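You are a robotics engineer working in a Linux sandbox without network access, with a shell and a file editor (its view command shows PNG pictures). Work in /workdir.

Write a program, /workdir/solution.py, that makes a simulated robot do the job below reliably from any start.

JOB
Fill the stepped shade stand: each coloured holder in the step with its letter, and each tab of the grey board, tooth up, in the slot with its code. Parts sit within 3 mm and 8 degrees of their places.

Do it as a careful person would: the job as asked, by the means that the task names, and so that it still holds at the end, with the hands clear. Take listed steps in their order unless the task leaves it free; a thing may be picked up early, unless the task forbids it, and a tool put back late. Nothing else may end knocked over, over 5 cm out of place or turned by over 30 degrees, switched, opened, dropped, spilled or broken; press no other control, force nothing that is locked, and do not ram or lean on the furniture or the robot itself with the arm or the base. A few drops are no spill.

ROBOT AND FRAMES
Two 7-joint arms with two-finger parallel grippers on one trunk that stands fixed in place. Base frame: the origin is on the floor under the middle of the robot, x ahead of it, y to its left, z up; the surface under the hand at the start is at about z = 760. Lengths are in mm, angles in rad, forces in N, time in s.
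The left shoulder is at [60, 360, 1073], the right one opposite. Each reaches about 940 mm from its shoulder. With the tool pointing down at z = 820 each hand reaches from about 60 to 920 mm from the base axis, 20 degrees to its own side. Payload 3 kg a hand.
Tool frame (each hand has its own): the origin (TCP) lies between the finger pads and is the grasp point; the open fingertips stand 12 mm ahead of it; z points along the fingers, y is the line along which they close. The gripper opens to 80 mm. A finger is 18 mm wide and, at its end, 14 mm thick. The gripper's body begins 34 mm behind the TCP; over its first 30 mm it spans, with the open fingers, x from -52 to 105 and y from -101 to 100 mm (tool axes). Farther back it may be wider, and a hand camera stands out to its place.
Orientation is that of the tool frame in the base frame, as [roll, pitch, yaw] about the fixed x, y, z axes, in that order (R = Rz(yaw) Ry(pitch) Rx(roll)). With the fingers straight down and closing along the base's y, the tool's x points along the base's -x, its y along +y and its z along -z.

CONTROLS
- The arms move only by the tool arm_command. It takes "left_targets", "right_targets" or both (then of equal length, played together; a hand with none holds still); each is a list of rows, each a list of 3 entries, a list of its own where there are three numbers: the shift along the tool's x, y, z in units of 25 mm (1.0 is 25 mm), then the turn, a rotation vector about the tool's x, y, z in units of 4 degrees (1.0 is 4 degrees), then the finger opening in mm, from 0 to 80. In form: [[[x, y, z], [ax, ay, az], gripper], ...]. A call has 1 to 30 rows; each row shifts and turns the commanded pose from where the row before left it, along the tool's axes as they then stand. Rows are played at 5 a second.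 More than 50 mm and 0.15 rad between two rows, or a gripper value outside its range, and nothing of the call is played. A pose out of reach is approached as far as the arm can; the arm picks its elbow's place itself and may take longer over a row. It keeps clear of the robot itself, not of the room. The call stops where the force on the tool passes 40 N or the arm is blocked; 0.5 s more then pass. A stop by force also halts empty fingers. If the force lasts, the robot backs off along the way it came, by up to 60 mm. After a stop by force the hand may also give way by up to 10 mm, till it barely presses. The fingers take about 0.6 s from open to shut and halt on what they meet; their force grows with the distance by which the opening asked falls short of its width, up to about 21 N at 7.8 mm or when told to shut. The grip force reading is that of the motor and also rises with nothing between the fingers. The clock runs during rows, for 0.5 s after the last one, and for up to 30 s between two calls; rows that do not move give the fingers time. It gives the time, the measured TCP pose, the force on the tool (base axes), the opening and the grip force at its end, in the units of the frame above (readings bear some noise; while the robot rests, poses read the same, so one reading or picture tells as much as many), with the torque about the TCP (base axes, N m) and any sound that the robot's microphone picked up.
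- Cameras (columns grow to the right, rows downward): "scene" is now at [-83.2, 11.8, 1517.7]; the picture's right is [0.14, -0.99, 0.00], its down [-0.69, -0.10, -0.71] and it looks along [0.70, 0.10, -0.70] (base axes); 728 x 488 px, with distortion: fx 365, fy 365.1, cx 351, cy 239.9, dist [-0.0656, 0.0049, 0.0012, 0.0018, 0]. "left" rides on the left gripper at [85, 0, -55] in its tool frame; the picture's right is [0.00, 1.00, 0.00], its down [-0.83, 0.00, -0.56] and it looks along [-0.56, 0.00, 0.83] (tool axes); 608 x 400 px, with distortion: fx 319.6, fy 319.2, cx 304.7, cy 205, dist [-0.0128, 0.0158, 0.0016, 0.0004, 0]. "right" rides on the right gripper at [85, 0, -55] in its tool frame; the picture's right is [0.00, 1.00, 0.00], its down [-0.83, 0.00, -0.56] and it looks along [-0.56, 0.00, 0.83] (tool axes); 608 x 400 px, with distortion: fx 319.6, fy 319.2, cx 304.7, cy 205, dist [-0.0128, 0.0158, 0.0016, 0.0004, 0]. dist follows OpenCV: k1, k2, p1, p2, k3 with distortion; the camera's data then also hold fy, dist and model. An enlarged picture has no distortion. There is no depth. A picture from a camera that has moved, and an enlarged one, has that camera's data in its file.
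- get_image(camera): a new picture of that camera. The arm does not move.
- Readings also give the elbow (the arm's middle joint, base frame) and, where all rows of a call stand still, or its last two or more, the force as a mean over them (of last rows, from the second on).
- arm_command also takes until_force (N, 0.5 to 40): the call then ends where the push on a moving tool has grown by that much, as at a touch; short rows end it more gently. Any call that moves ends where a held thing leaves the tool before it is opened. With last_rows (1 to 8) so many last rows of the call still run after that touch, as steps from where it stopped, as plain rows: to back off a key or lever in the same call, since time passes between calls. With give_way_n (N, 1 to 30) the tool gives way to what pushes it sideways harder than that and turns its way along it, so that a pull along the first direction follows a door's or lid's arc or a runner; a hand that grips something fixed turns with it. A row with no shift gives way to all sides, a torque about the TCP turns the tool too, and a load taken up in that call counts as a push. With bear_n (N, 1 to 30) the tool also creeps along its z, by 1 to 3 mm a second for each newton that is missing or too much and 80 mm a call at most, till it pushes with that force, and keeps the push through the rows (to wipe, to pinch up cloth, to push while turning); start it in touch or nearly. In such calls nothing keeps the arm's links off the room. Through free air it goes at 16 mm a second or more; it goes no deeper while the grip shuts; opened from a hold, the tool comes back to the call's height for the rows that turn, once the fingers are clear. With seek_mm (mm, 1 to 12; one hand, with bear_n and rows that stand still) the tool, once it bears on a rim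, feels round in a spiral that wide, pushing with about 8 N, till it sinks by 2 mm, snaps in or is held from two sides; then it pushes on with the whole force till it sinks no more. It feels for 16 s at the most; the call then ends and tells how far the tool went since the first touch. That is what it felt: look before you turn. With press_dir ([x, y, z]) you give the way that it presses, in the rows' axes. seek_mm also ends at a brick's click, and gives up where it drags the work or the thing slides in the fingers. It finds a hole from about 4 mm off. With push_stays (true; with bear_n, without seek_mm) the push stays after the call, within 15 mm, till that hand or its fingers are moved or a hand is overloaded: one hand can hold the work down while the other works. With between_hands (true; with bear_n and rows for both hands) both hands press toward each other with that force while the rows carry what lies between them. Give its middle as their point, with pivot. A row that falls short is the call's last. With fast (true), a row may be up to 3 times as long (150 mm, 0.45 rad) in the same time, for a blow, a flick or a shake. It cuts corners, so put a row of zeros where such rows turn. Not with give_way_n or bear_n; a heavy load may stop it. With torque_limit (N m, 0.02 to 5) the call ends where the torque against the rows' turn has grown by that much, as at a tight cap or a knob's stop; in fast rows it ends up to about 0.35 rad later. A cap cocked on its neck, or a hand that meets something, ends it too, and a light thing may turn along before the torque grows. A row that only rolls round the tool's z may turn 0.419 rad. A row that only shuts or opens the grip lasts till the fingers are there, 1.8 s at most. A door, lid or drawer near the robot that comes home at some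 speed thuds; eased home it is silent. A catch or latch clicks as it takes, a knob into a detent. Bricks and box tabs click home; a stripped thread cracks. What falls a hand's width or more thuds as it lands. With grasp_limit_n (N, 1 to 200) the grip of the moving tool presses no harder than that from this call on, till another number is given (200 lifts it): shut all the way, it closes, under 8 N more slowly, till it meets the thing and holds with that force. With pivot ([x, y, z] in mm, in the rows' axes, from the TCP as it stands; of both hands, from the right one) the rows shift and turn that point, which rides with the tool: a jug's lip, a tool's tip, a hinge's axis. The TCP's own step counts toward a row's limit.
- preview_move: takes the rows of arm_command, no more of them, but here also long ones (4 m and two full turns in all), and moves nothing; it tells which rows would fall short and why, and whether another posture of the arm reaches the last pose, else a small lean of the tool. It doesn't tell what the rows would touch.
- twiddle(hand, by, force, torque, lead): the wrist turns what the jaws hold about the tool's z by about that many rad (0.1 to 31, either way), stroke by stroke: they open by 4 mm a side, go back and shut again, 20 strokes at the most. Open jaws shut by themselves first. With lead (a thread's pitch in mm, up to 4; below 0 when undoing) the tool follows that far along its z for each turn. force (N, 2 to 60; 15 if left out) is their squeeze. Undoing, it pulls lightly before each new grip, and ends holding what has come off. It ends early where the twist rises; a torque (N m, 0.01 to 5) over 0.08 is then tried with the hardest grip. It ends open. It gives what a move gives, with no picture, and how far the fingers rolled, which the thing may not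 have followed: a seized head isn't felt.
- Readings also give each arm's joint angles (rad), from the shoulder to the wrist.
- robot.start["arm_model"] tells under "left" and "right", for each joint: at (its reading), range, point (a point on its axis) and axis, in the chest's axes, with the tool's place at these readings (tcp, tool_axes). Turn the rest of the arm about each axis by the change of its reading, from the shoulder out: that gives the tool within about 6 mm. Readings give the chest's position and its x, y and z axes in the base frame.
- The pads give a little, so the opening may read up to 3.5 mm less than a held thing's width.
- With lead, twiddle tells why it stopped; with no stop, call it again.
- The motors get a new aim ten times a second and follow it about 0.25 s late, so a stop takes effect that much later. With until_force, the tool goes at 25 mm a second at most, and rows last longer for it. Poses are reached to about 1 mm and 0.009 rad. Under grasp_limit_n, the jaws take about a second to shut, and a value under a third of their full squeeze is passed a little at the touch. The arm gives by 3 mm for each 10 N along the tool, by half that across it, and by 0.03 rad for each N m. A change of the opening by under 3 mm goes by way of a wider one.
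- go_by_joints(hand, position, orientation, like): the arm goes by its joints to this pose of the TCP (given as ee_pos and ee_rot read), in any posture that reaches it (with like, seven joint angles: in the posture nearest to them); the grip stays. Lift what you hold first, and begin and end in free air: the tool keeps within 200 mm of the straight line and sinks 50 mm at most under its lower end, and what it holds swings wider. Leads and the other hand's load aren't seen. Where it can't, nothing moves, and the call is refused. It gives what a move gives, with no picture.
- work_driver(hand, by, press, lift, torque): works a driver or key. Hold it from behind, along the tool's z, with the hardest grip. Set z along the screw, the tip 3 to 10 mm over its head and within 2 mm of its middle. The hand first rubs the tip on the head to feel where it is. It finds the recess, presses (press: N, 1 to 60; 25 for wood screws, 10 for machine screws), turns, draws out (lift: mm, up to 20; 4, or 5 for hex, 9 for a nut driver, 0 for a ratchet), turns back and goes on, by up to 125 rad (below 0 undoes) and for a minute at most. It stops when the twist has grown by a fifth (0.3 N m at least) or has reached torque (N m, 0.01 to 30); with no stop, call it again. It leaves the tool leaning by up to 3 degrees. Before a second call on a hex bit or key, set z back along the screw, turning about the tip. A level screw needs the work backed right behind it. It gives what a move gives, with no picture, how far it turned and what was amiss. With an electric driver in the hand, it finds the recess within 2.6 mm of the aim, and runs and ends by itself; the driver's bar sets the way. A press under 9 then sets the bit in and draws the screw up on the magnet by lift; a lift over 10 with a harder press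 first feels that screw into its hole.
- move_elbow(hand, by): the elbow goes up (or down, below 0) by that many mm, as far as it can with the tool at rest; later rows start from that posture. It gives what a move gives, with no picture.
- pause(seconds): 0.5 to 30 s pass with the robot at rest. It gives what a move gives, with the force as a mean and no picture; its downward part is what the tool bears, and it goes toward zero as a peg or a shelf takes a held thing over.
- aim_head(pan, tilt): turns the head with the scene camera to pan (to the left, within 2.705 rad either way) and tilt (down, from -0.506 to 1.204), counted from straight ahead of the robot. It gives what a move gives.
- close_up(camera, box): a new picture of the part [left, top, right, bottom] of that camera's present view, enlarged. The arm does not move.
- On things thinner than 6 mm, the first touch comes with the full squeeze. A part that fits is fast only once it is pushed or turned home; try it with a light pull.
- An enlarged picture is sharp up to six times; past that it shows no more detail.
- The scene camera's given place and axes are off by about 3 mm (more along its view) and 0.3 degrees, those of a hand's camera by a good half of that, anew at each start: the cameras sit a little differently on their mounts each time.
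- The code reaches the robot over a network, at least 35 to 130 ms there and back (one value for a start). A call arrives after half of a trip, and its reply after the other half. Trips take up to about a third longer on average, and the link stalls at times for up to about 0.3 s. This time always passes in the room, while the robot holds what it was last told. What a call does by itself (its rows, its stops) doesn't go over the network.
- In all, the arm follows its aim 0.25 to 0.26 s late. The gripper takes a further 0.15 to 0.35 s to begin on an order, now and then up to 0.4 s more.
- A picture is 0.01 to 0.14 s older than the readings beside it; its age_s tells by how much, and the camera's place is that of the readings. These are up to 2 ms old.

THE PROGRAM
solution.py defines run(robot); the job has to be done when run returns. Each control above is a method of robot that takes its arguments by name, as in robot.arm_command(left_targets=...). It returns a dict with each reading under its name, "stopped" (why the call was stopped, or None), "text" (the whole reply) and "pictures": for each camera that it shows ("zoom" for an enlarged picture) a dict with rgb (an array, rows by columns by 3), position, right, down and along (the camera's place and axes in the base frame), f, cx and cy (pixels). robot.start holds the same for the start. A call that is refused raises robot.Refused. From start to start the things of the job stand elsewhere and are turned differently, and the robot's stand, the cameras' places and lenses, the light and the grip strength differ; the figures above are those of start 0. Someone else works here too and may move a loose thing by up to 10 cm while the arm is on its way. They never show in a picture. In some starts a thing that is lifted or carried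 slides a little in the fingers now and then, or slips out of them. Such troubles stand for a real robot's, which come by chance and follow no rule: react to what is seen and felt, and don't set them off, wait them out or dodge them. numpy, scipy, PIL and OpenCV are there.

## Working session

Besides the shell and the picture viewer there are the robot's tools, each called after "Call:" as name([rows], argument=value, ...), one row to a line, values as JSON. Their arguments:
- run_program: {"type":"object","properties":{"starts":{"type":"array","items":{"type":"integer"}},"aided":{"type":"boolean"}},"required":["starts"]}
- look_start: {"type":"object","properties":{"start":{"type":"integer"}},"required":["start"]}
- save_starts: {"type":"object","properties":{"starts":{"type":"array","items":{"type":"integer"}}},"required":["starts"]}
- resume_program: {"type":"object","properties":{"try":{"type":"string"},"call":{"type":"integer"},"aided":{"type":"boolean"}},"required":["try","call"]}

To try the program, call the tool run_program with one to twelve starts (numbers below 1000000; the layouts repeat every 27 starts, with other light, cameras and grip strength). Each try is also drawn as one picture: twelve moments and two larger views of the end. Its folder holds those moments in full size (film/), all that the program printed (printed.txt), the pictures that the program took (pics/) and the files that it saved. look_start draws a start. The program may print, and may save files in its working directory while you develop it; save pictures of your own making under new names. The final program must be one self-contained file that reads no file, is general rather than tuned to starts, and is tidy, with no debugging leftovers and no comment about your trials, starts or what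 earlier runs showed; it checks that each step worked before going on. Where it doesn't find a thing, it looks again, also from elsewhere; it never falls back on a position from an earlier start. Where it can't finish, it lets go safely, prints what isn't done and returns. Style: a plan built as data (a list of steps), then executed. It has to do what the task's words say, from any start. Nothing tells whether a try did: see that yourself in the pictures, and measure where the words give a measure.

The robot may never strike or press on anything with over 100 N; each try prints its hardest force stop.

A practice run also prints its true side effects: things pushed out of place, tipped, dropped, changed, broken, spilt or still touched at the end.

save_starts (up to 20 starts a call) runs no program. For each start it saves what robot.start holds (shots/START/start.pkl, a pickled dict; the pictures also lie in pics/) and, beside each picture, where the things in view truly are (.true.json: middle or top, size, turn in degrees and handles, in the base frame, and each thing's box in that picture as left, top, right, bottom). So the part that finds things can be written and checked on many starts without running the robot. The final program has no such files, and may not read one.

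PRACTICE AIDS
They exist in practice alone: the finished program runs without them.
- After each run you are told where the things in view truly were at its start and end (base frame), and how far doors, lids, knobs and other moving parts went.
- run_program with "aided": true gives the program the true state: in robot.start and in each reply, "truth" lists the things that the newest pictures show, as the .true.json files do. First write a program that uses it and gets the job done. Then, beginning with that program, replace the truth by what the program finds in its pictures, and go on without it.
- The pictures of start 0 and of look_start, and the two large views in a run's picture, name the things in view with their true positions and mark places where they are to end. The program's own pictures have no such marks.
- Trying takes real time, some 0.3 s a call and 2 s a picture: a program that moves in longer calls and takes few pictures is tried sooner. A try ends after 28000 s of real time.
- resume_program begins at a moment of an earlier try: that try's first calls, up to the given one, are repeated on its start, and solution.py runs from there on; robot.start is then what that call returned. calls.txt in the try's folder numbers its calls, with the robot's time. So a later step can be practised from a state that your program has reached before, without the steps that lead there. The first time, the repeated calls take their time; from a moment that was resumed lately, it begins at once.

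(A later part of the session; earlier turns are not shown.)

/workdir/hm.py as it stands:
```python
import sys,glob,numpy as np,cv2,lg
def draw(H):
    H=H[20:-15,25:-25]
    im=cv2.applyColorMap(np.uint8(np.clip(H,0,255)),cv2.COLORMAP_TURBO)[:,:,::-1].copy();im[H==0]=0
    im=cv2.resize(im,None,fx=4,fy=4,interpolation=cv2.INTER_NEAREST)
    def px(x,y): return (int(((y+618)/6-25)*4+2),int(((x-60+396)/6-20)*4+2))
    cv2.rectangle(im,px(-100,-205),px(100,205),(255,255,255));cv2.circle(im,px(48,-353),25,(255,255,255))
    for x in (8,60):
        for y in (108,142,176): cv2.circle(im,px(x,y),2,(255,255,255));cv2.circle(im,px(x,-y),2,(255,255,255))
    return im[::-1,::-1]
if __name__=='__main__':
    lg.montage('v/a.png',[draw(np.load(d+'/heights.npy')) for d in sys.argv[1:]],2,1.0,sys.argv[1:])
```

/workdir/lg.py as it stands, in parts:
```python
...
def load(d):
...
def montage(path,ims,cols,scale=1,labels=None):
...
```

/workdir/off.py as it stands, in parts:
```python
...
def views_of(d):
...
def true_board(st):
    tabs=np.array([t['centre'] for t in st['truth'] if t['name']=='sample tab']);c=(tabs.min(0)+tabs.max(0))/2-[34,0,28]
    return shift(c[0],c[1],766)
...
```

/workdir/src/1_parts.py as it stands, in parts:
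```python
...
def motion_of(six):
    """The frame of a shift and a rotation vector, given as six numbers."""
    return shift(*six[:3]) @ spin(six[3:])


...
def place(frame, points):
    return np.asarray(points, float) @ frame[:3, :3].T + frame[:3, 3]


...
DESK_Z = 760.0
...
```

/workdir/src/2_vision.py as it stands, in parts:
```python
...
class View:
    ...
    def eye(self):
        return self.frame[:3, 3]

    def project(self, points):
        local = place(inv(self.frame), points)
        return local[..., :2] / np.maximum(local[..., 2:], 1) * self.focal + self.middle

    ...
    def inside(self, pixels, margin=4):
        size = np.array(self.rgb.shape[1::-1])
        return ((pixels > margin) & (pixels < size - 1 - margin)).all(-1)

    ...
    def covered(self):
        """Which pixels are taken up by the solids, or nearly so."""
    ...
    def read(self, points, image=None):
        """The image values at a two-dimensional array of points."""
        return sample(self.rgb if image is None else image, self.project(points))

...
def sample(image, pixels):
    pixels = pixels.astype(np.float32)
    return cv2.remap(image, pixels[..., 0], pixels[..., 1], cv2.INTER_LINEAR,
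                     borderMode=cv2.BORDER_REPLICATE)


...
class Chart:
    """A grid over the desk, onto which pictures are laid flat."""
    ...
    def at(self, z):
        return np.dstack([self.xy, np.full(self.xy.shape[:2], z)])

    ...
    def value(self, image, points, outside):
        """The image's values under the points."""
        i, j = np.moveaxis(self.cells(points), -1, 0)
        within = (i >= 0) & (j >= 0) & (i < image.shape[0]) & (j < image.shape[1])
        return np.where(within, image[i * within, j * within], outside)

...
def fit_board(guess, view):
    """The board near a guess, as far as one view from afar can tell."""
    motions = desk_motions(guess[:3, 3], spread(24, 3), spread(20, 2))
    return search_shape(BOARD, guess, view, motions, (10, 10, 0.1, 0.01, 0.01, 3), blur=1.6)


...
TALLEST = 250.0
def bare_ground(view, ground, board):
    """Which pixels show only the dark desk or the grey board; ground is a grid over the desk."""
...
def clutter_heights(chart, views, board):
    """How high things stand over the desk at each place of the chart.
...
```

View /workdir/v/b.png

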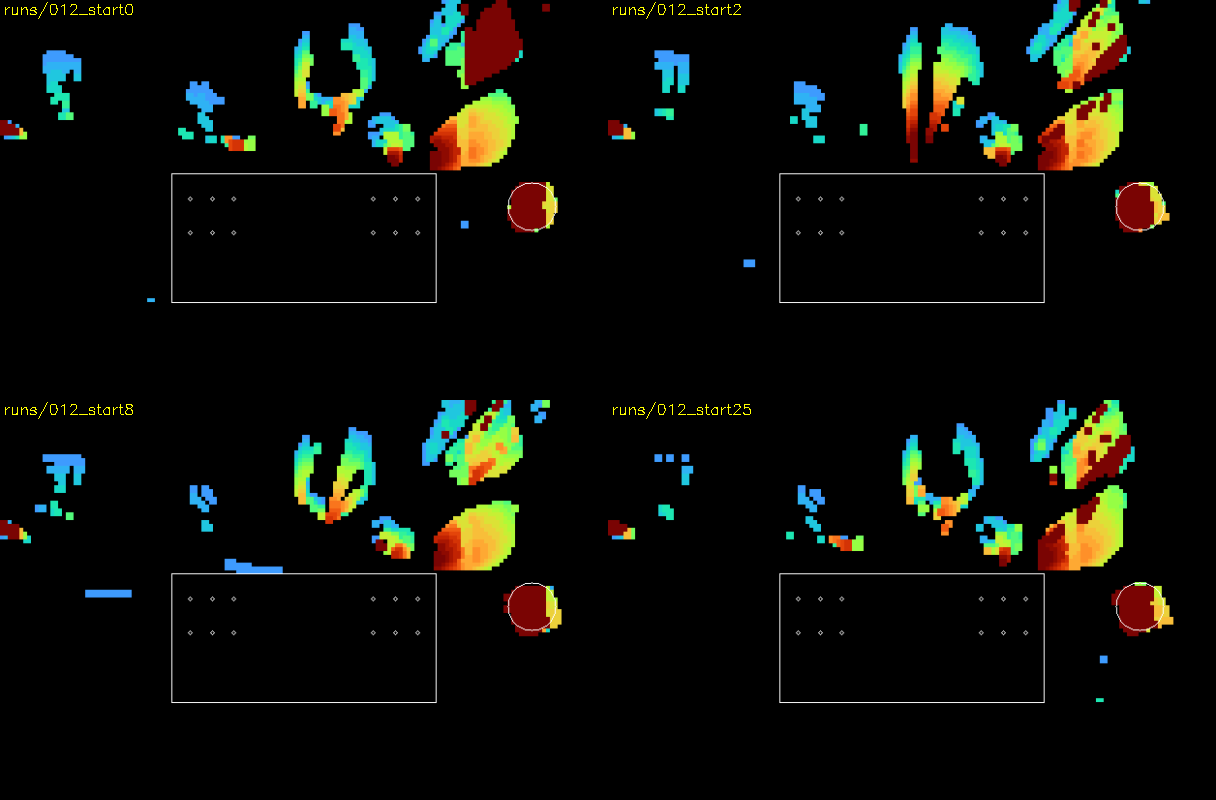

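View /workdir/v/a.png

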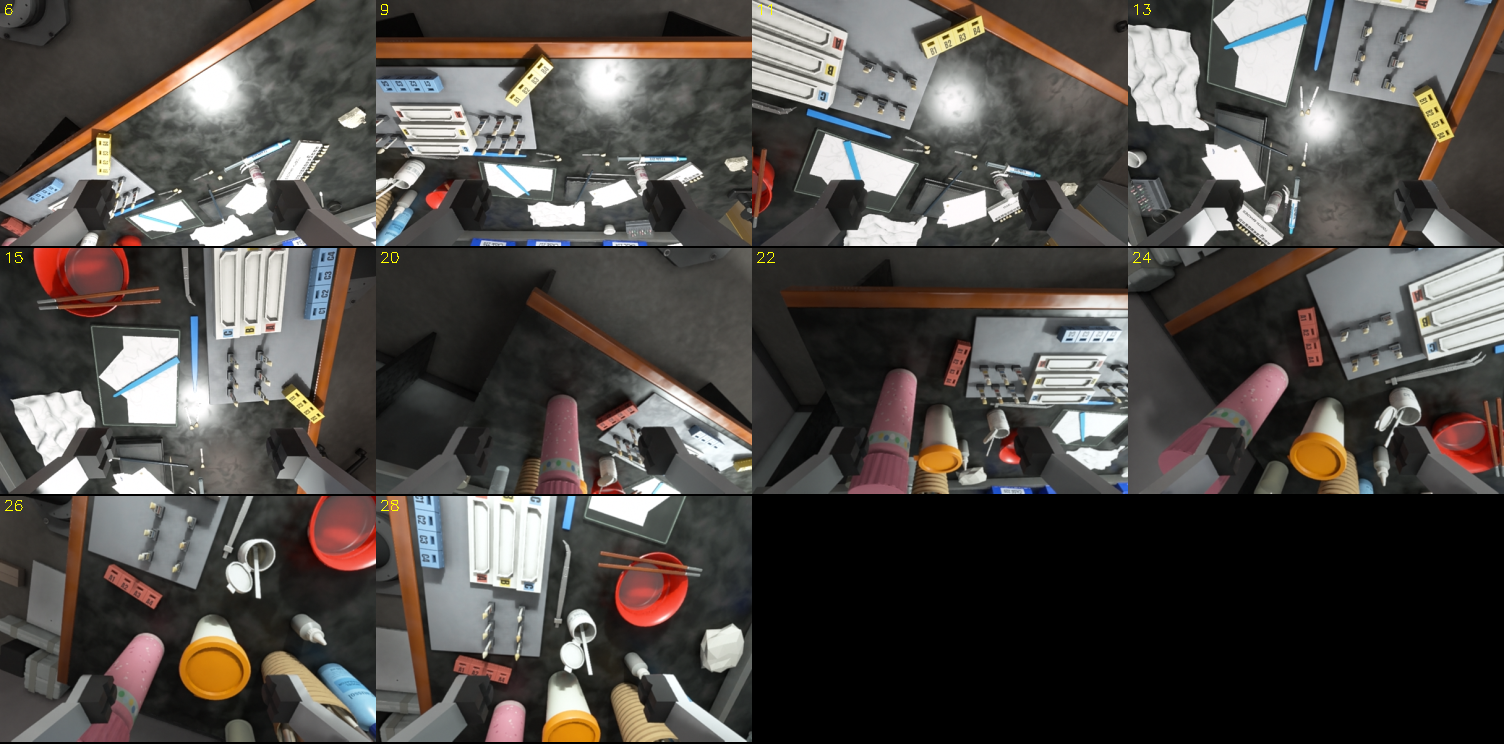

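```bash
cd /workdir && cat > t8.py <<'EOF'
exec(open('off.py').read())
st,lens,V=views_of('runs/012_start0');B=true_board(st)
ims=[]
for c in (22,24,26,28):
    v=V['all'][c];p=v.project(place(B,(160,-190,60)));x,y=np.int32(p)
    x=int(np.clip(x,100,508));y=int(np.clip(y,66,334))
    im=cv2.resize(v.rgb[y-66:y+66,x-100:x+100],None,fx=3.04,fy=3.04,interpolation=cv2.INTER_CUBIC);print(c,x-100,y-66,place(inv(B),v.eye));ims.append(im)
lg.montage('v/a.png',ims,2,1.0)
EOF
python3 t8.py; cp v/a.png v/b.png; python3 lg.py runs/012_start25 4 0.6 79:125; python3 - <<'EOF'
import lg,numpy as np
L=lg.load('/workdir/runs/012_start25')
for i in range(90,122):
    n,kw,r=L[i]
    s=[(t['name'][:11],t['centre'],t['yaw'],t['tilt']) for t in r.get('truth',[]) if t['name'] in('shade stand',) or (t['name']=='tab holder' and abs(t['centre'][0]-672)<15)]
    print(i,n,r.get('right_ee_pos'),r.get('right_force'),r.get('right_gripper_width'),r.get('stopped'),s)
EOF
```

```text
22 256 235 [-232.66 -277.23  329.34]
24 284 217 [ -61.78 -127.97  338.31]
26 280 107 [  98.26 -128.07  339.27]
28 221 216 [ 84.81   3.03 339.84]
90 arm_command [671.2, -27.2, 831.4] [0.3, -0.3, -1.3] 23.2 None [('tab holder', [671.0, 10.0, 816.0], -90.0, 1), ('shade stand', [672.0, 10.0, 785.0], -90.0, 0)]
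91 close_up None None None None [('tab holder', [671.0, 10.0, 816.0], -90.0, 1), ('shade stand', [672.0, 10.0, 785.0], -90.0, 0)]
92 arm_command [672.1, -26.5, 821.3] [1.2, 0.0, -0.4] 23.2 None [('tab holder', [672.0, 11.0, 807.0], -90.0, 1), ('shade stand', [672.0, 10.0, 785.0], -90.0, 0)]
93 arm_command [671.8, -27.9, 821.0] [0.0, 0.2, -0.5] 23.2 None [('tab holder', [672.0, 9.0, 807.0], -90.0, 0), ('shade stand', [672.0, 10.0, 785.0], -90.0, 0)]
94 arm_command [671.9, -27.8, 820.8] [-0.2, -0.1, -0.3] 23.2 None [('tab holder', [672.0, 9.0, 806.0], -90.0, 0), ('shade stand', [672.0, 10.0, 785.0], -90.0, 0)]
95 arm_command [671.9, -26.8, 821.0] [0.4, 0.2, -0.4] 23.2 None [('tab holder', [672.0, 10.0, 807.0], -90.0, 0), ('shade stand', [672.0, 10.0, 785.0], -90.0, 0)]
96 arm_command [671.8, -28.3, 821.1] [-0.6, -0.1, -0.3] 23.2 None [('tab holder', [672.0, 9.0, 807.0], -90.0, 0), ('shade stand', [672.0, 10.0, 785.0], -90.0, 0)]
97 arm_command [671.5, -27.5, 816.6] [-0.4, 0.7, 2.3] 23.2 None [('tab holder', [672.0, 10.0, 802.0], -90.0, 0), ('shade stand', [672.0, 10.0, 785.0], -90.0, 0)]
98 arm_command [672.3, -27.6, 816.7] [2.9, 0.5, 3.0] 31.9 None [('tab holder', [675.0, 8.0, 799.0], -88.0, 2), ('shade stand', [675.0, 8.0, 785.0], -88.0, 0)]
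99 arm_command [670.3, -28.0, 860.1] [-0.1, 0.6, -0.4] 31.4 None [('tab holder', [675.0, 8.0, 799.0], -88.0, 0), ('shade stand', [675.0, 8.0, 785.0], -88.0, 0)]
100 arm_command [653.9, 49.6, 877.8] [0.5, -0.1, 0.4] 80.0 None [('tab holder', [675.0, 8.0, 799.0], -88.0, 0), ('shade stand', [675.0, 8.0, 785.0], -88.0, 0)]
101 close_up None None None None [('tab holder', [675.0, 8.0, 799.0], -88.0, 0), ('shade stand', [675.0, 8.0, 785.0], -88.0, 0)]
102 arm_command [676.2, 8.2, 861.2] [0.7, -0.8, 0.7] 40.0 None [('tab holder', [675.0, 8.0, 799.0], -88.0, 0), ('shade stand', [675.0, 8.0, 785.0], -88.0, 0)]
103 close_up None None None None [('tab holder', [675.0, 8.0, 799.0], -88.0, 0), ('shade stand', [675.0, 8.0, 785.0], -88.0, 0)]
104 arm_command [674.9, 9.5, 817.1] [0.6, 0.8, -0.4] 40.0 None [('tab holder', [675.0, 8.0, 799.0], -88.0, 0), ('shade stand', [675.0, 8.0, 785.0], -88.0, 0)]
105 arm_command [675.5, 8.7, 816.5] [-0.3, 0.4, 0.0] 40.0 None [('tab holder', [675.0, 8.0, 799.0], -88.0, 0), ('shade stand', [675.0, 8.0, 785.0], -88.0, 0)]
106 arm_command [674.6, 7.6, 816.9] [-0.5, 0.2, 0.4] 40.0 None [('tab holder', [675.0, 8.0, 799.0], -88.0, 0), ('shade stand', [675.0, 8.0, 785.0], -88.0, 0)]
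107 arm_command [675.5, 8.8, 816.8] [-0.8, -0.8, -0.1] 40.0 None [('tab holder', [675.0, 8.0, 799.0], -88.0, 0), ('shade stand', [675.0, 8.0, 785.0], -88.0, 0)]
108 arm_command [675.5, 8.5, 816.5] [0.3, -0.2, 0.6] 40.0 None [('tab holder', [675.0, 8.0, 799.0], -88.0, 0), ('shade stand', [675.0, 8.0, 785.0], -88.0, 0)]
109 arm_command [675.5, 8.6, 816.5] [0.0, -1.0, 0.5] 23.6 None [('tab holder', [676.0, 8.0, 799.0], -88.0, 0), ('shade stand', [676.0, 8.0, 785.0], -88.0, 0)]
110 arm_command [675.3, 8.3, 831.9] [-0.8, -0.3, -0.9] 23.6 None [('tab holder', [675.0, 8.0, 814.0], -88.0, 0), ('shade stand', [676.0, 8.0, 785.0], -88.0, 0)]
111 arm_command [675.4, 8.2, 862.3] [-0.1, 0.7, -0.3] 23.6 None [('tab holder', [675.0, 8.0, 845.0], -88.0, 0), ('shade stand', [676.0, 8.0, 785.0], -88.0, 0)]
112 arm_command [673.1, 9.7, 832.2] [0.7, 0.4, -0.5] 23.6 None [('tab holder', [673.0, 9.0, 815.0], -90.0, 0), ('shade stand', [676.0, 8.0, 785.0], -88.0, 0)]
113 close_up None None None None [('tab holder', [673.0, 9.0, 815.0], -90.0, 0), ('shade stand', [676.0, 8.0, 785.0], -88.0, 0)]
114 arm_command [671.9, 10.3, 823.1] [-0.1, -0.6, 0.2] 23.6 None [('tab holder', [672.0, 10.0, 806.0], -90.0, 0), ('shade stand', [676.0, 8.0, 785.0], -88.0, 0)]
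115 arm_command [672.0, 10.5, 824.2] [-0.2, -0.4, -0.9] 23.6 None [('tab holder', [672.0, 10.0, 807.0], -90.0, 0), ('shade stand', [676.0, 8.0, 785.0], -88.0, 0)]
116 arm_command [672.0, 9.8, 823.9] [0.3, 0.0, -0.3] 23.6 None [('tab holder', [672.0, 9.0, 806.0], -90.0, 0), ('shade stand', [676.0, 8.0, 785.0], -88.0, 0)]
117 arm_command [671.9, 9.8, 824.9] [0.0, 0.5, 0.0] 23.6 None [('tab holder', [672.0, 9.0, 807.0], -90.0, 0), ('shade stand', [676.0, 8.0, 785.0], -88.0, 0)]
118 arm_command [672.8, 9.6, 823.7] [0.3, 0.0, 0.6] 23.6 None [('tab holder', [673.0, 9.0, 806.0], -90.0, 0), ('shade stand', [676.0, 8.0, 785.0], -88.0, 0)]
119 arm_command [672.4, 10.2, 822.5] [-1.1, 0.7, 0.6] 23.6 stopped in row 3 (right hand): the force on the tool changed by as much as was asked; the commanded pose now lies on the row's line, as far along as the tool got [('tab holder', [673.0, 10.0, 805.0], -90.0, 0), ('shade stand', [676.0, 8.0, 785.0], -88.0, 0)]
120 arm_command [672.1, 9.8, 830.0] [0.2, 0.3, -0.1] 23.6 None [('tab holder', [672.0, 9.0, 812.0], -90.0, 0), ('shade stand', [676.0, 8.0, 785.0], -88.0, 0)]
121 arm_command [672.2, 9.9, 830.1] [0.0, -0.2, -0.5] 30.4 None [('tab holder', [676.0, 8.0, 802.0], -88.0, 18), ('shade stand', [676.0, 8.0, 785.0], -88.0, 0)]
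```

View /workdir/v/b.png

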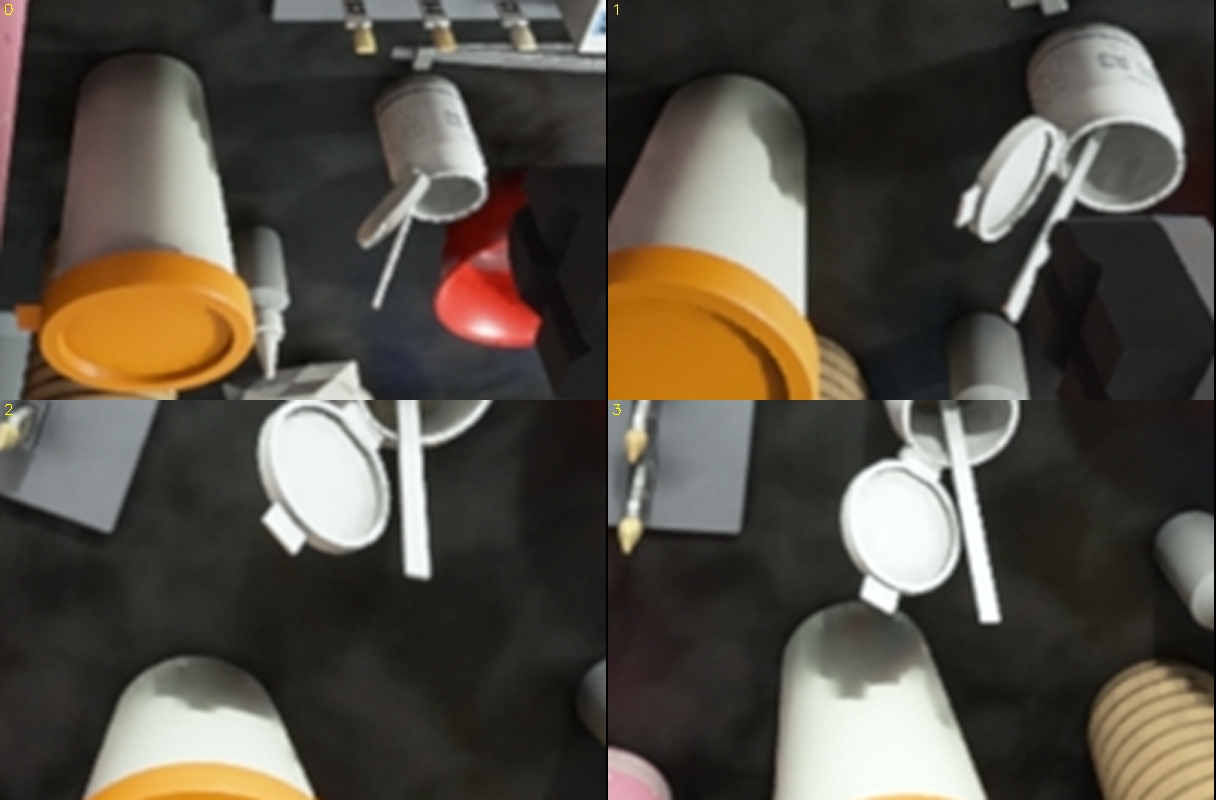

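View /workdir/v/a.png

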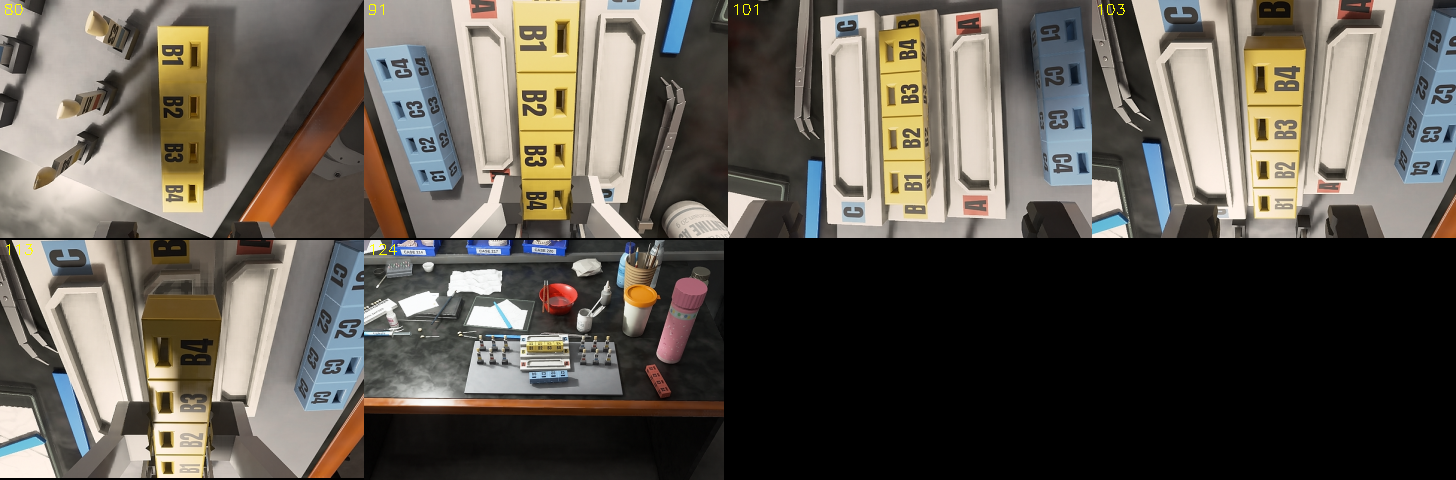

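```bash
cd /workdir && cat > t9.py <<'EOF'
exec(open('off.py').read())
st,lens,V=views_of('runs/012_start0');B=true_board(st)
lens['right'].seat=motion_of(np.array([-1.03,1.65,1.64,0,0,0]))
O={22:(256,235,0,0),24:(284,217,608,0),26:(280,107,0,400),28:(221,216,608,400)}
def tri(name,**k):
    obs=[(V['all'][int(c[1:])],(np.array(p)-O[int(c[1:])][2:])/3.04+O[int(c[1:])][:2]) for c,p in k.items()]
    r=least_squares(lambda x:np.concatenate([v.project(place(B,x))-p for v,p in obs]),[150,-150,60]);print(name,r.x+[0,0,6],abs(r.fun).max())
tri('lid tip',c22=(365,243),c24=(965,215),c26=(285,530),c28=(880,598))
tri('spatula',c22=(377,305),c24=(1012,315),c26=(418,575),c28=(989,620))
tri('lid mid',c22=(392,210),c24=(1018,178),c26=(325,478),c28=(900,527))
tri('jar rim',c22=(447,195),c24=(1122,165))
def tri2(name,**k):
    obs=[(V['all'][int(c[1:])],(np.array(p)%[376,248])/.62) for c,p in k.items()]
    r=least_squares(lambda x:np.concatenate([v.project(place(B,x))-p for v,p in obs]),[150,-150,60]);print(name,r.x+[0,0,6],abs(r.fun).max())
tri2('cup',c22=(939,460),c24=(1317,456),c26=(214,670))
tri2('bowl',c24=(1472,446),c28=(652,592))
EOF
python3 t9.py
cat > t10.py <<'EOF'
exec(open('off.py').read())
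import hm
exec(open('exp/hull.py').read())
ims=[]
for d in sys.argv[1:]:
    st,lens,V=views_of(d);B=true_board(st)
    views=V['left'][:5]+V['right'][:5]
    ch=Chart(B[:2,3]+(60,0),396,618,6.)
    t=time.time();H=clutter_heights(ch,views,B);H2=trim_heights(ch,H,views,B);print(d,time.time()-t)
    x,y,_=np.moveaxis(place(inv(B),ch.at(760)),-1,0)
    H2[(H2<45)|(x<-100)|((x<100)&(abs(y)<205))]=0
    ims.append(hm.draw(H2))
    if len(ims)==1:
        i=(x[:,0]>105)&(x[:,0]<215);j=(y[0]<-95)&(y[0]>-270)
        print('    ',' '.join(f'{-a:3.0f}' for a in y[0,j][::-1]))
        for a,row in zip(x[i,0][::-1],H2[i][:,j][::-1,::-1]): print(f'{a:4.0f}',' '.join(f'{h:3.0f}' if h else '  .' for h in row))
lg.montage('v/a.png',ims,2,1.0,sys.argv[1:])
EOF
cat > exp/hull.py <<'EOF'
def trim_heights(chart, heights, views, board):
    """Lowers the heights, from the top down, wherever the views disagree on the colour."""
    ground = chart.at(DESK_Z)
    ranges, explained = [], []
    for view in views:
        colours = view.read(ground)[view.inside(view.project(ground))]
        tone = np.log((cv2.GaussianBlur(view.rgb, (0, 0), 0.8) + 12) / (np.percentile(colours, 35, axis=0) + 12)).astype(np.float32)
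        tone = np.dstack([tone.mean(2) / LT, (tone[..., 0] - tone[..., 1]) / CT, (tone[..., 2] - tone[..., 1]) / CT])
        ranges.append((cv2.erode(tone, np.ones((5, 5))), cv2.dilate(tone, np.ones((5, 5)))))
        explained.append(view.covered().astype(np.uint8))
    trimmed = np.zeros_like(heights)
    for height in np.arange(24, TALLEST, 9.0)[::-1]:
        cells = heights > height
        points = chart.at(DESK_Z + height)[cells][None]
        if not cells.any(): continue
        seen = np.array([view.inside(view.project(points)) & (view.read(points, mask.astype(np.float32)) < 0.5) for view, mask in zip(views, explained)])[..., None]
        low, high = (np.array([view.read(points, r[k]) for view, r in zip(views, ranges)]) for k in (0, 1))
        agree = (np.where(seen, low, -99).max(0) - np.where(seen, high, 99).min(0)).max(-1)[0] < 1
        solid = np.zeros(cells.shape, bool); solid[cells] = agree
        solid |= trimmed > 0
        solid = ndimage.binary_opening(solid, np.ones((2, 2)))
        trimmed[solid & (trimmed == 0)] = height + 9
        for view, mask in zip(views, explained):
            p = chart.at(DESK_Z + height)[solid]
            for pixel, r in zip(np.int32(view.project(p)), view.focal / norm(p - view.eye, axis=1) * 4.5):
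                cv2.circle(mask, tuple(map(int, pixel)), int(r), 1, -1)
    return trimmed
import os
LT,CT=float(os.environ.get('LT',.6)),float(os.environ.get('CT',.2))
EOF
export OMP_NUM_THREADS=1; python3 t10.py runs/012_start{0,2,8,25}
```

```text
lid tip [ 140.79 -169.83   99.78] 2.6100066581782357
spatula [ 171.44 -165.7   112.76] 1.3555291265544156
lid mid [ 147.55 -154.93   80.28] 1.7724037595930326
jar rim [ 167.4  -121.52   59.73] 0.3267041382974867
cup [ 156.31 -271.14  127.53] 1.1285135388750973
bowl [258.53 -41.49  56.38] 2.259038590646867
runs/012_start0 5.469767332077026
      96 102 108 114 120 126 132 138 144 150 156 162 168 174 180 186 192 198 204 210 216 222 228 234 240 246 252 258 264
 210   .   .   .   .   .   .   .   .   .   .   .   .   .   .   .   .   .   .   .   .   .   .   .   .   .   .   .   . 123
 204   .   .   .   .   .   .   .   .   .   .   .   .   .   .   .   .   .   .   .   .   .   .   .   .   .   . 132 141 141
 198   .   .   .   .   .   .   .   .   .   .   .   .   .   .   .   .   .   .   .   .   .   .   .   .   . 141 150 150 150
 192   .   .   .   .  51  51   .   .   .   .   .   .   .   .   .   .   .   .   .   .   .   .   . 141 141 150 159 159 159
 186   .   .  51  51  69  69   .   .   .   .   .   .   .   .   .   .   .   .   .   .   .   . 141 150 150 150 168 168 168
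 180   .  60  60  51  69  69  69  60   .   .   .   .   .   .   .   .   .   .   .   .   . 177 177 159 150 150 168 177 177
 174   .  60  60   .   .  69  69  69  87  96 114 114   .   .   .   .   .   .   .   . 195 195 195 159 150 150 159 177 177
 168  51  51   .   .  60  69  78  78  87  96 114 114   .   .   .   .   .   .   . 204 213 213 213 204 159 159 159 168 168
 162  51  51   .   .  78  87  87  87  87  96 105 105   .   .   .   .   .   . 222 222 222 222 222 213 159 159 159 168 168
 156   .  60  60  51  78  87  87  87  87  96  96  96   .   .   .   .   . 231 231 231 231 231 222 222 159 159 168 177 177
 150   .  60  60  96  96  60 105 105  96  96  96  96  96   .   .   .   . 249 249 240 240 231 231 222 159 168 168 186 186
 144   .   .  60  96  96 105 123 123  96  96  96  96  96   .   .   . 258 258 249 249 240 240 231 231 168 168 168 186 186
 138   .   .   .   .   . 132 150 150  96  96 105 105   .   .   .   . 258 258 258 249 249 240 240 231 222 168 168 186 186
 132   .   .   .   .   . 132 150 150  96  96 105 105   .   .   .   . 258 258 258 258 249 249 240 231 222 177 168 168 168
 126   .   .   .   .   .   .   .  87  96  96   .   .   .   .   .   .   . 258 258 258 249 249 240 231 204 177 168 168 177
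 120   .   .   .   .   .   .   .   .   .   .   .   .   .   .   .   .   . 258 258 258 249 240 240 231 213 177 177 177 177
 114   .   .   .   .   .   .   .   .   .   .   .   .   .   .   .   .   . 258 258 258 249 240 231 213 213 177 177 177 177
 108   .   .   .   .   .   .   .   .   .   .   .   .   .   .   .   .   . 258 258 249 240 231 150 159 177 177 177 150 150
runs/012_start2 6.3949878215789795
runs/012_start8 5.764722108840942
runs/012_start25 5.525884389877319
```

View /workdir/v/a.png

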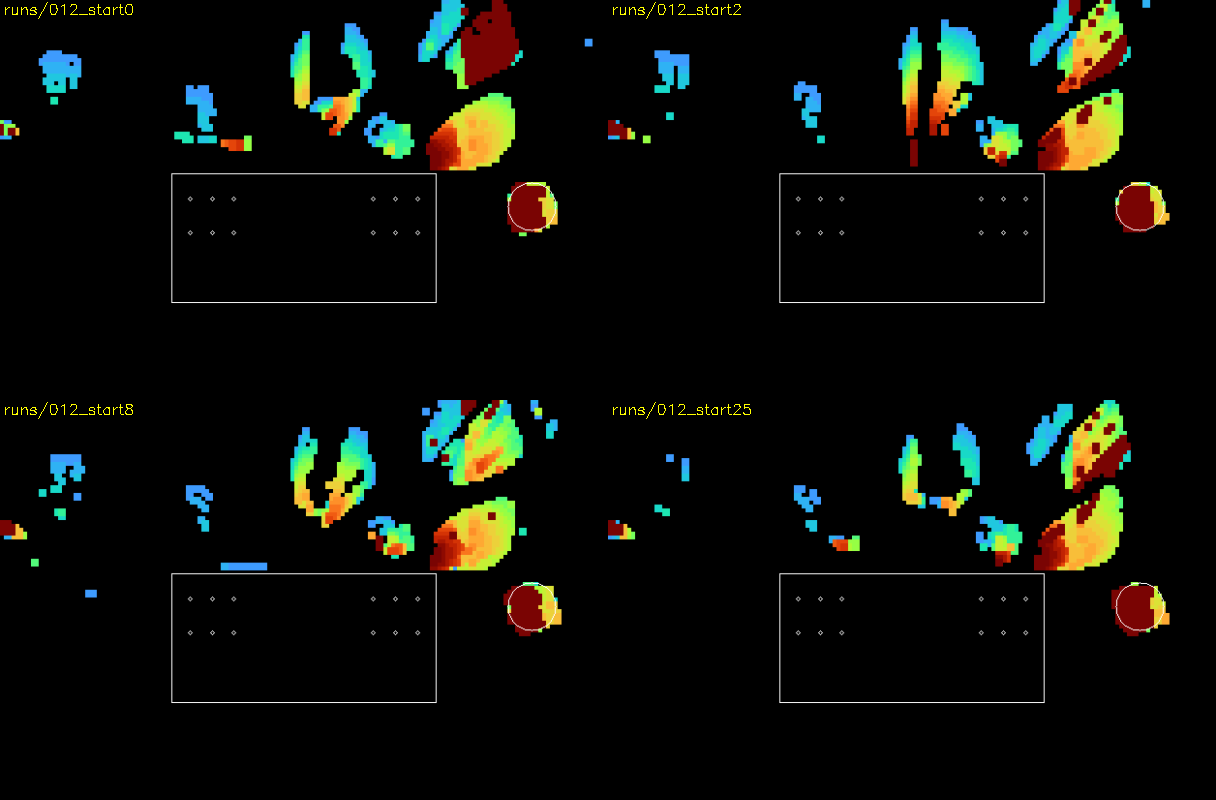

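```bash
cd /workdir && cat > t10.py <<'EOF'
exec(open('off.py').read())
import hm
exec(open('exp/hull.py').read())
ims=[]
for d in sys.argv[1:]:
    st,lens,V=views_of(d);B=true_board(st)
    v=V['scene'][1];f=fit_board(B,v);lens['scene'].seat=inv(v.given)@B@inv(f.frame)@v.given
    sv=V['scene'][2] if len(V['scene'])>2 and d[-2:]=='t0' else V['scene'][-1] if d.endswith('25') else V['scene'][0]
    views=V['left'][:5]+V['right'][:5]+[sv]
    ch=Chart(B[:2,3]+(60,0),396,618,6.)
    t=time.time();H=clutter_heights(ch,views,B);H2=trim_heights(ch,H,views,B);print(d,time.time()-t)
    x,y,_=np.moveaxis(place(inv(B),ch.at(760)),-1,0)
    for h in (H,H2):
        h[(h<45)|(x<-100)|((x<100)&(abs(y)<205))]=0
        ims.append(hm.draw(h))
lg.montage('v/a.png',ims,2,.9)
EOF
export OMP_NUM_THREADS=1; python3 t10.py runs/012_start{0,2,25}
```

```text
runs/012_start0 5.435084104537964
runs/012_start2 3.8115949630737305
runs/012_start25 4.850970983505249
```

View /workdir/v/a.png

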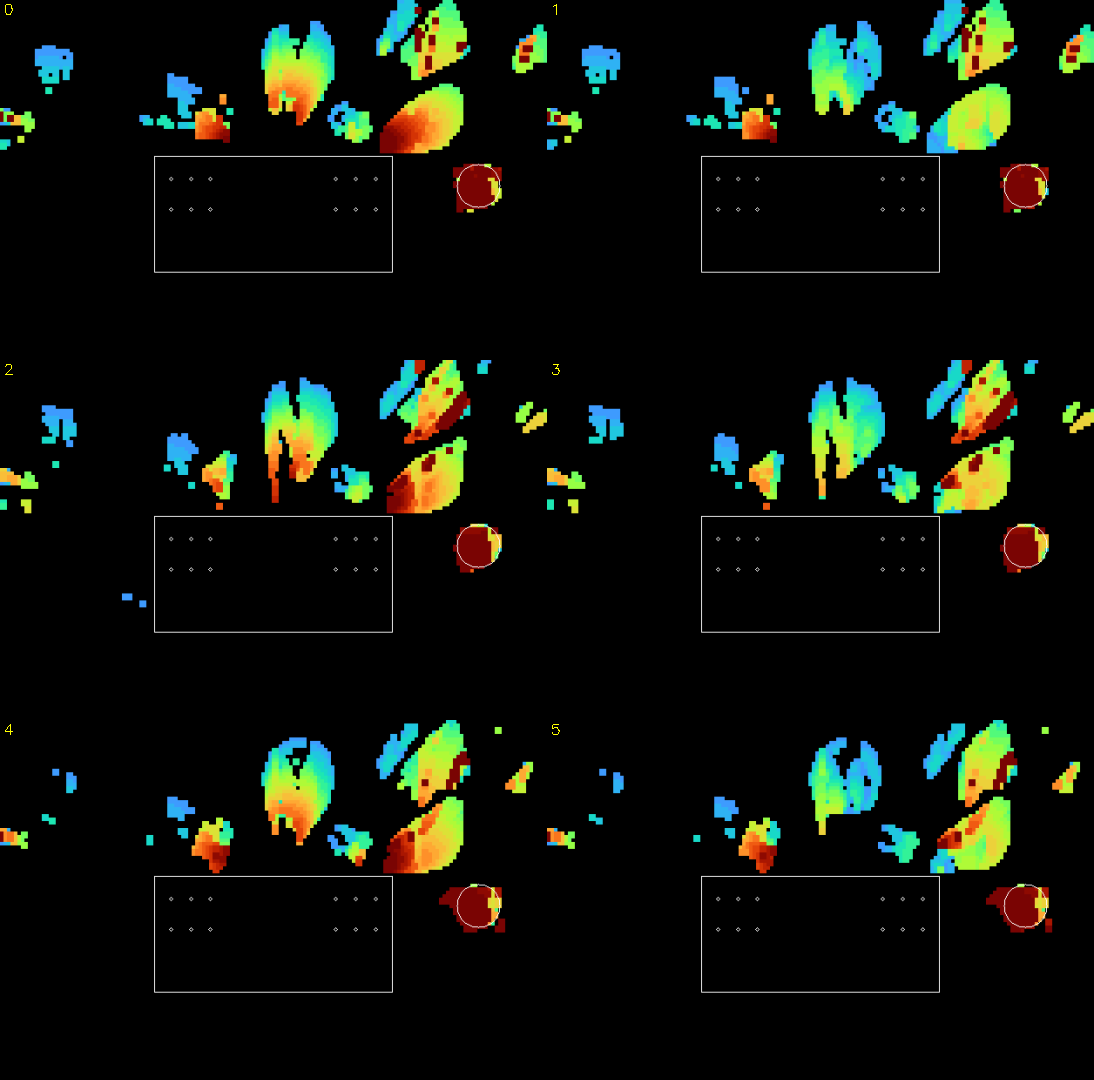

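```bash
cd /workdir && cat > exp/hull.py <<'EOF'
import os
E=lambda k,d: float(os.environ.get(k,d))
class Witness:
    """What one view tells about points over the desk."""
    def __init__(self, view, ground, board):
        self.view = view
        rgb = cv2.GaussianBlur(view.rgb, (0, 0), 0.8)
        desk = np.percentile(view.read(ground, rgb)[view.inside(view.project(ground))], 35, axis=0)
        red, green, blue = np.moveaxis(np.log((rgb + 12) / (desk + 12)), -1, 0)
        tone = np.float32(np.dstack([(red + green + blue) / 3 / E('LT',.6), (red - green) / E('CT',.2), (blue - green) / E('CT',.2)]))
        self.low, self.high = cv2.erode(tone, np.ones((5, 5))), cv2.dilate(tone, np.ones((5, 5)))
        self.bare = cv2.erode(bare_ground(view, ground, board), np.ones((3, 3)))
        self.clear = np.float32(~view.covered())
    def at(self, points):
        pixels = self.view.project(points)
        seen = self.view.inside(pixels) & (sample(self.clear, pixels) > .5)
        return seen, seen & (sample(self.bare, pixels) > .5), np.where(seen[..., None], sample(self.low, pixels), -99), np.where(seen[..., None], sample(self.high, pixels), 99)

def clutter2(chart, views, board):
    ground = chart.at(DESK_Z)
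    W = [Witness(view, ground, board) for view in views]
    def look(points):
        seen, bare, low, high = map(np.array, zip(*[w.at(points) for w in W]))
        return seen, bare, (low.max(0) - high.min(0)).max(-1) < 1
    seen, bare, agree = look(ground)
    open_ground = bare.any(0)
    # per view: ground that is hidden by something
    hidden = np.array([ndimage.binary_opening(s & ~b & open_ground, np.ones((3, 3))) for s, b in zip(seen, bare)])
    flat = np.array([s & agree & (seen.sum(0) >= 3) & (ndimage.distance_transform_edt(~h) * chart.step > E('D',40)) for s, h in zip(seen, hidden)])
    levels = np.arange(24, TALLEST, 9.0)
    possible, evidence, count, same = [], [], [], []
    for height in levels:
        points = chart.at(DESK_Z + height)
        seen, bare, agree = look(points)
        behind = [points + (points - view.eye) * height / (view.eye[2] - DESK_Z - height) for view in views]
        through = np.array([chart.value(f, b, False) for f, b in zip(flat, behind)]) & seen
        possible.append(~(bare | through).any(0))
        evidence.append((np.array([chart.value(h, b, False) for h, b in zip(hidden, behind)]) & seen).sum(0))
        count.append(seen.sum(0)); same.append(agree)
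    heights = np.zeros(ground.shape[:2], np.float32)
    supported = np.ones(heights.shape, bool); standing = np.zeros(heights.shape, bool)
    for height, p, e, c, s in zip(levels, possible, evidence, count, same):
        supported = ndimage.binary_dilation(supported) & p
        standing = ndimage.binary_opening((standing | (e >= E('EV',2))) & supported, np.ones((2, 2)))
        heights[standing] = height + 9
    return heights, flat.any(0)
EOF
cat >> exp/hull.py <<'EOF'
def trim_heights(chart, heights, views, board):
    ground = chart.at(DESK_Z)
    W = [Witness(view, ground, board) for view in views]
    trimmed = np.zeros_like(heights)
    for height in np.arange(24, TALLEST, 9.0)[::-1]:
        cells = heights > height
        if not cells.any(): continue
        points = chart.at(DESK_Z + height)[cells][None]
        seen, bare, low, high = map(np.array, zip(*[w.at(points) for w in W]))
        solid = np.zeros(cells.shape, bool); solid[cells] = (low.max(0) - high.min(0)).max(-1)[0] < 1
        solid = ndimage.binary_opening(solid | (trimmed > 0), np.ones((2, 2)))
        trimmed[solid & (trimmed == 0)] = height + 9
        for w in W:
            p = chart.at(DESK_Z + height)[solid]
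            for pixel, r in zip(np.int32(w.view.project(p)), w.view.focal / norm(p - w.view.eye, axis=1) * 4.5):
                cv2.circle(w.clear, tuple(map(int, pixel)), int(r), 0, -1)
    return trimmed
EOF
sed -i 's/H=clutter_heights(ch,views,B);/H,F=clutter2(ch,views,B);/; s/        ims.append(hm.draw(h))/        ims.append(hm.draw(np.where((h==0)\&F,3,h)))/' t10.py
export OMP_NUM_THREADS=1; python3 t10.py runs/012_start{0,2,25}
```

```text
runs/012_start0 5.253298044204712
runs/012_start2 5.162412643432617
runs/012_start25 5.552663087844849
```

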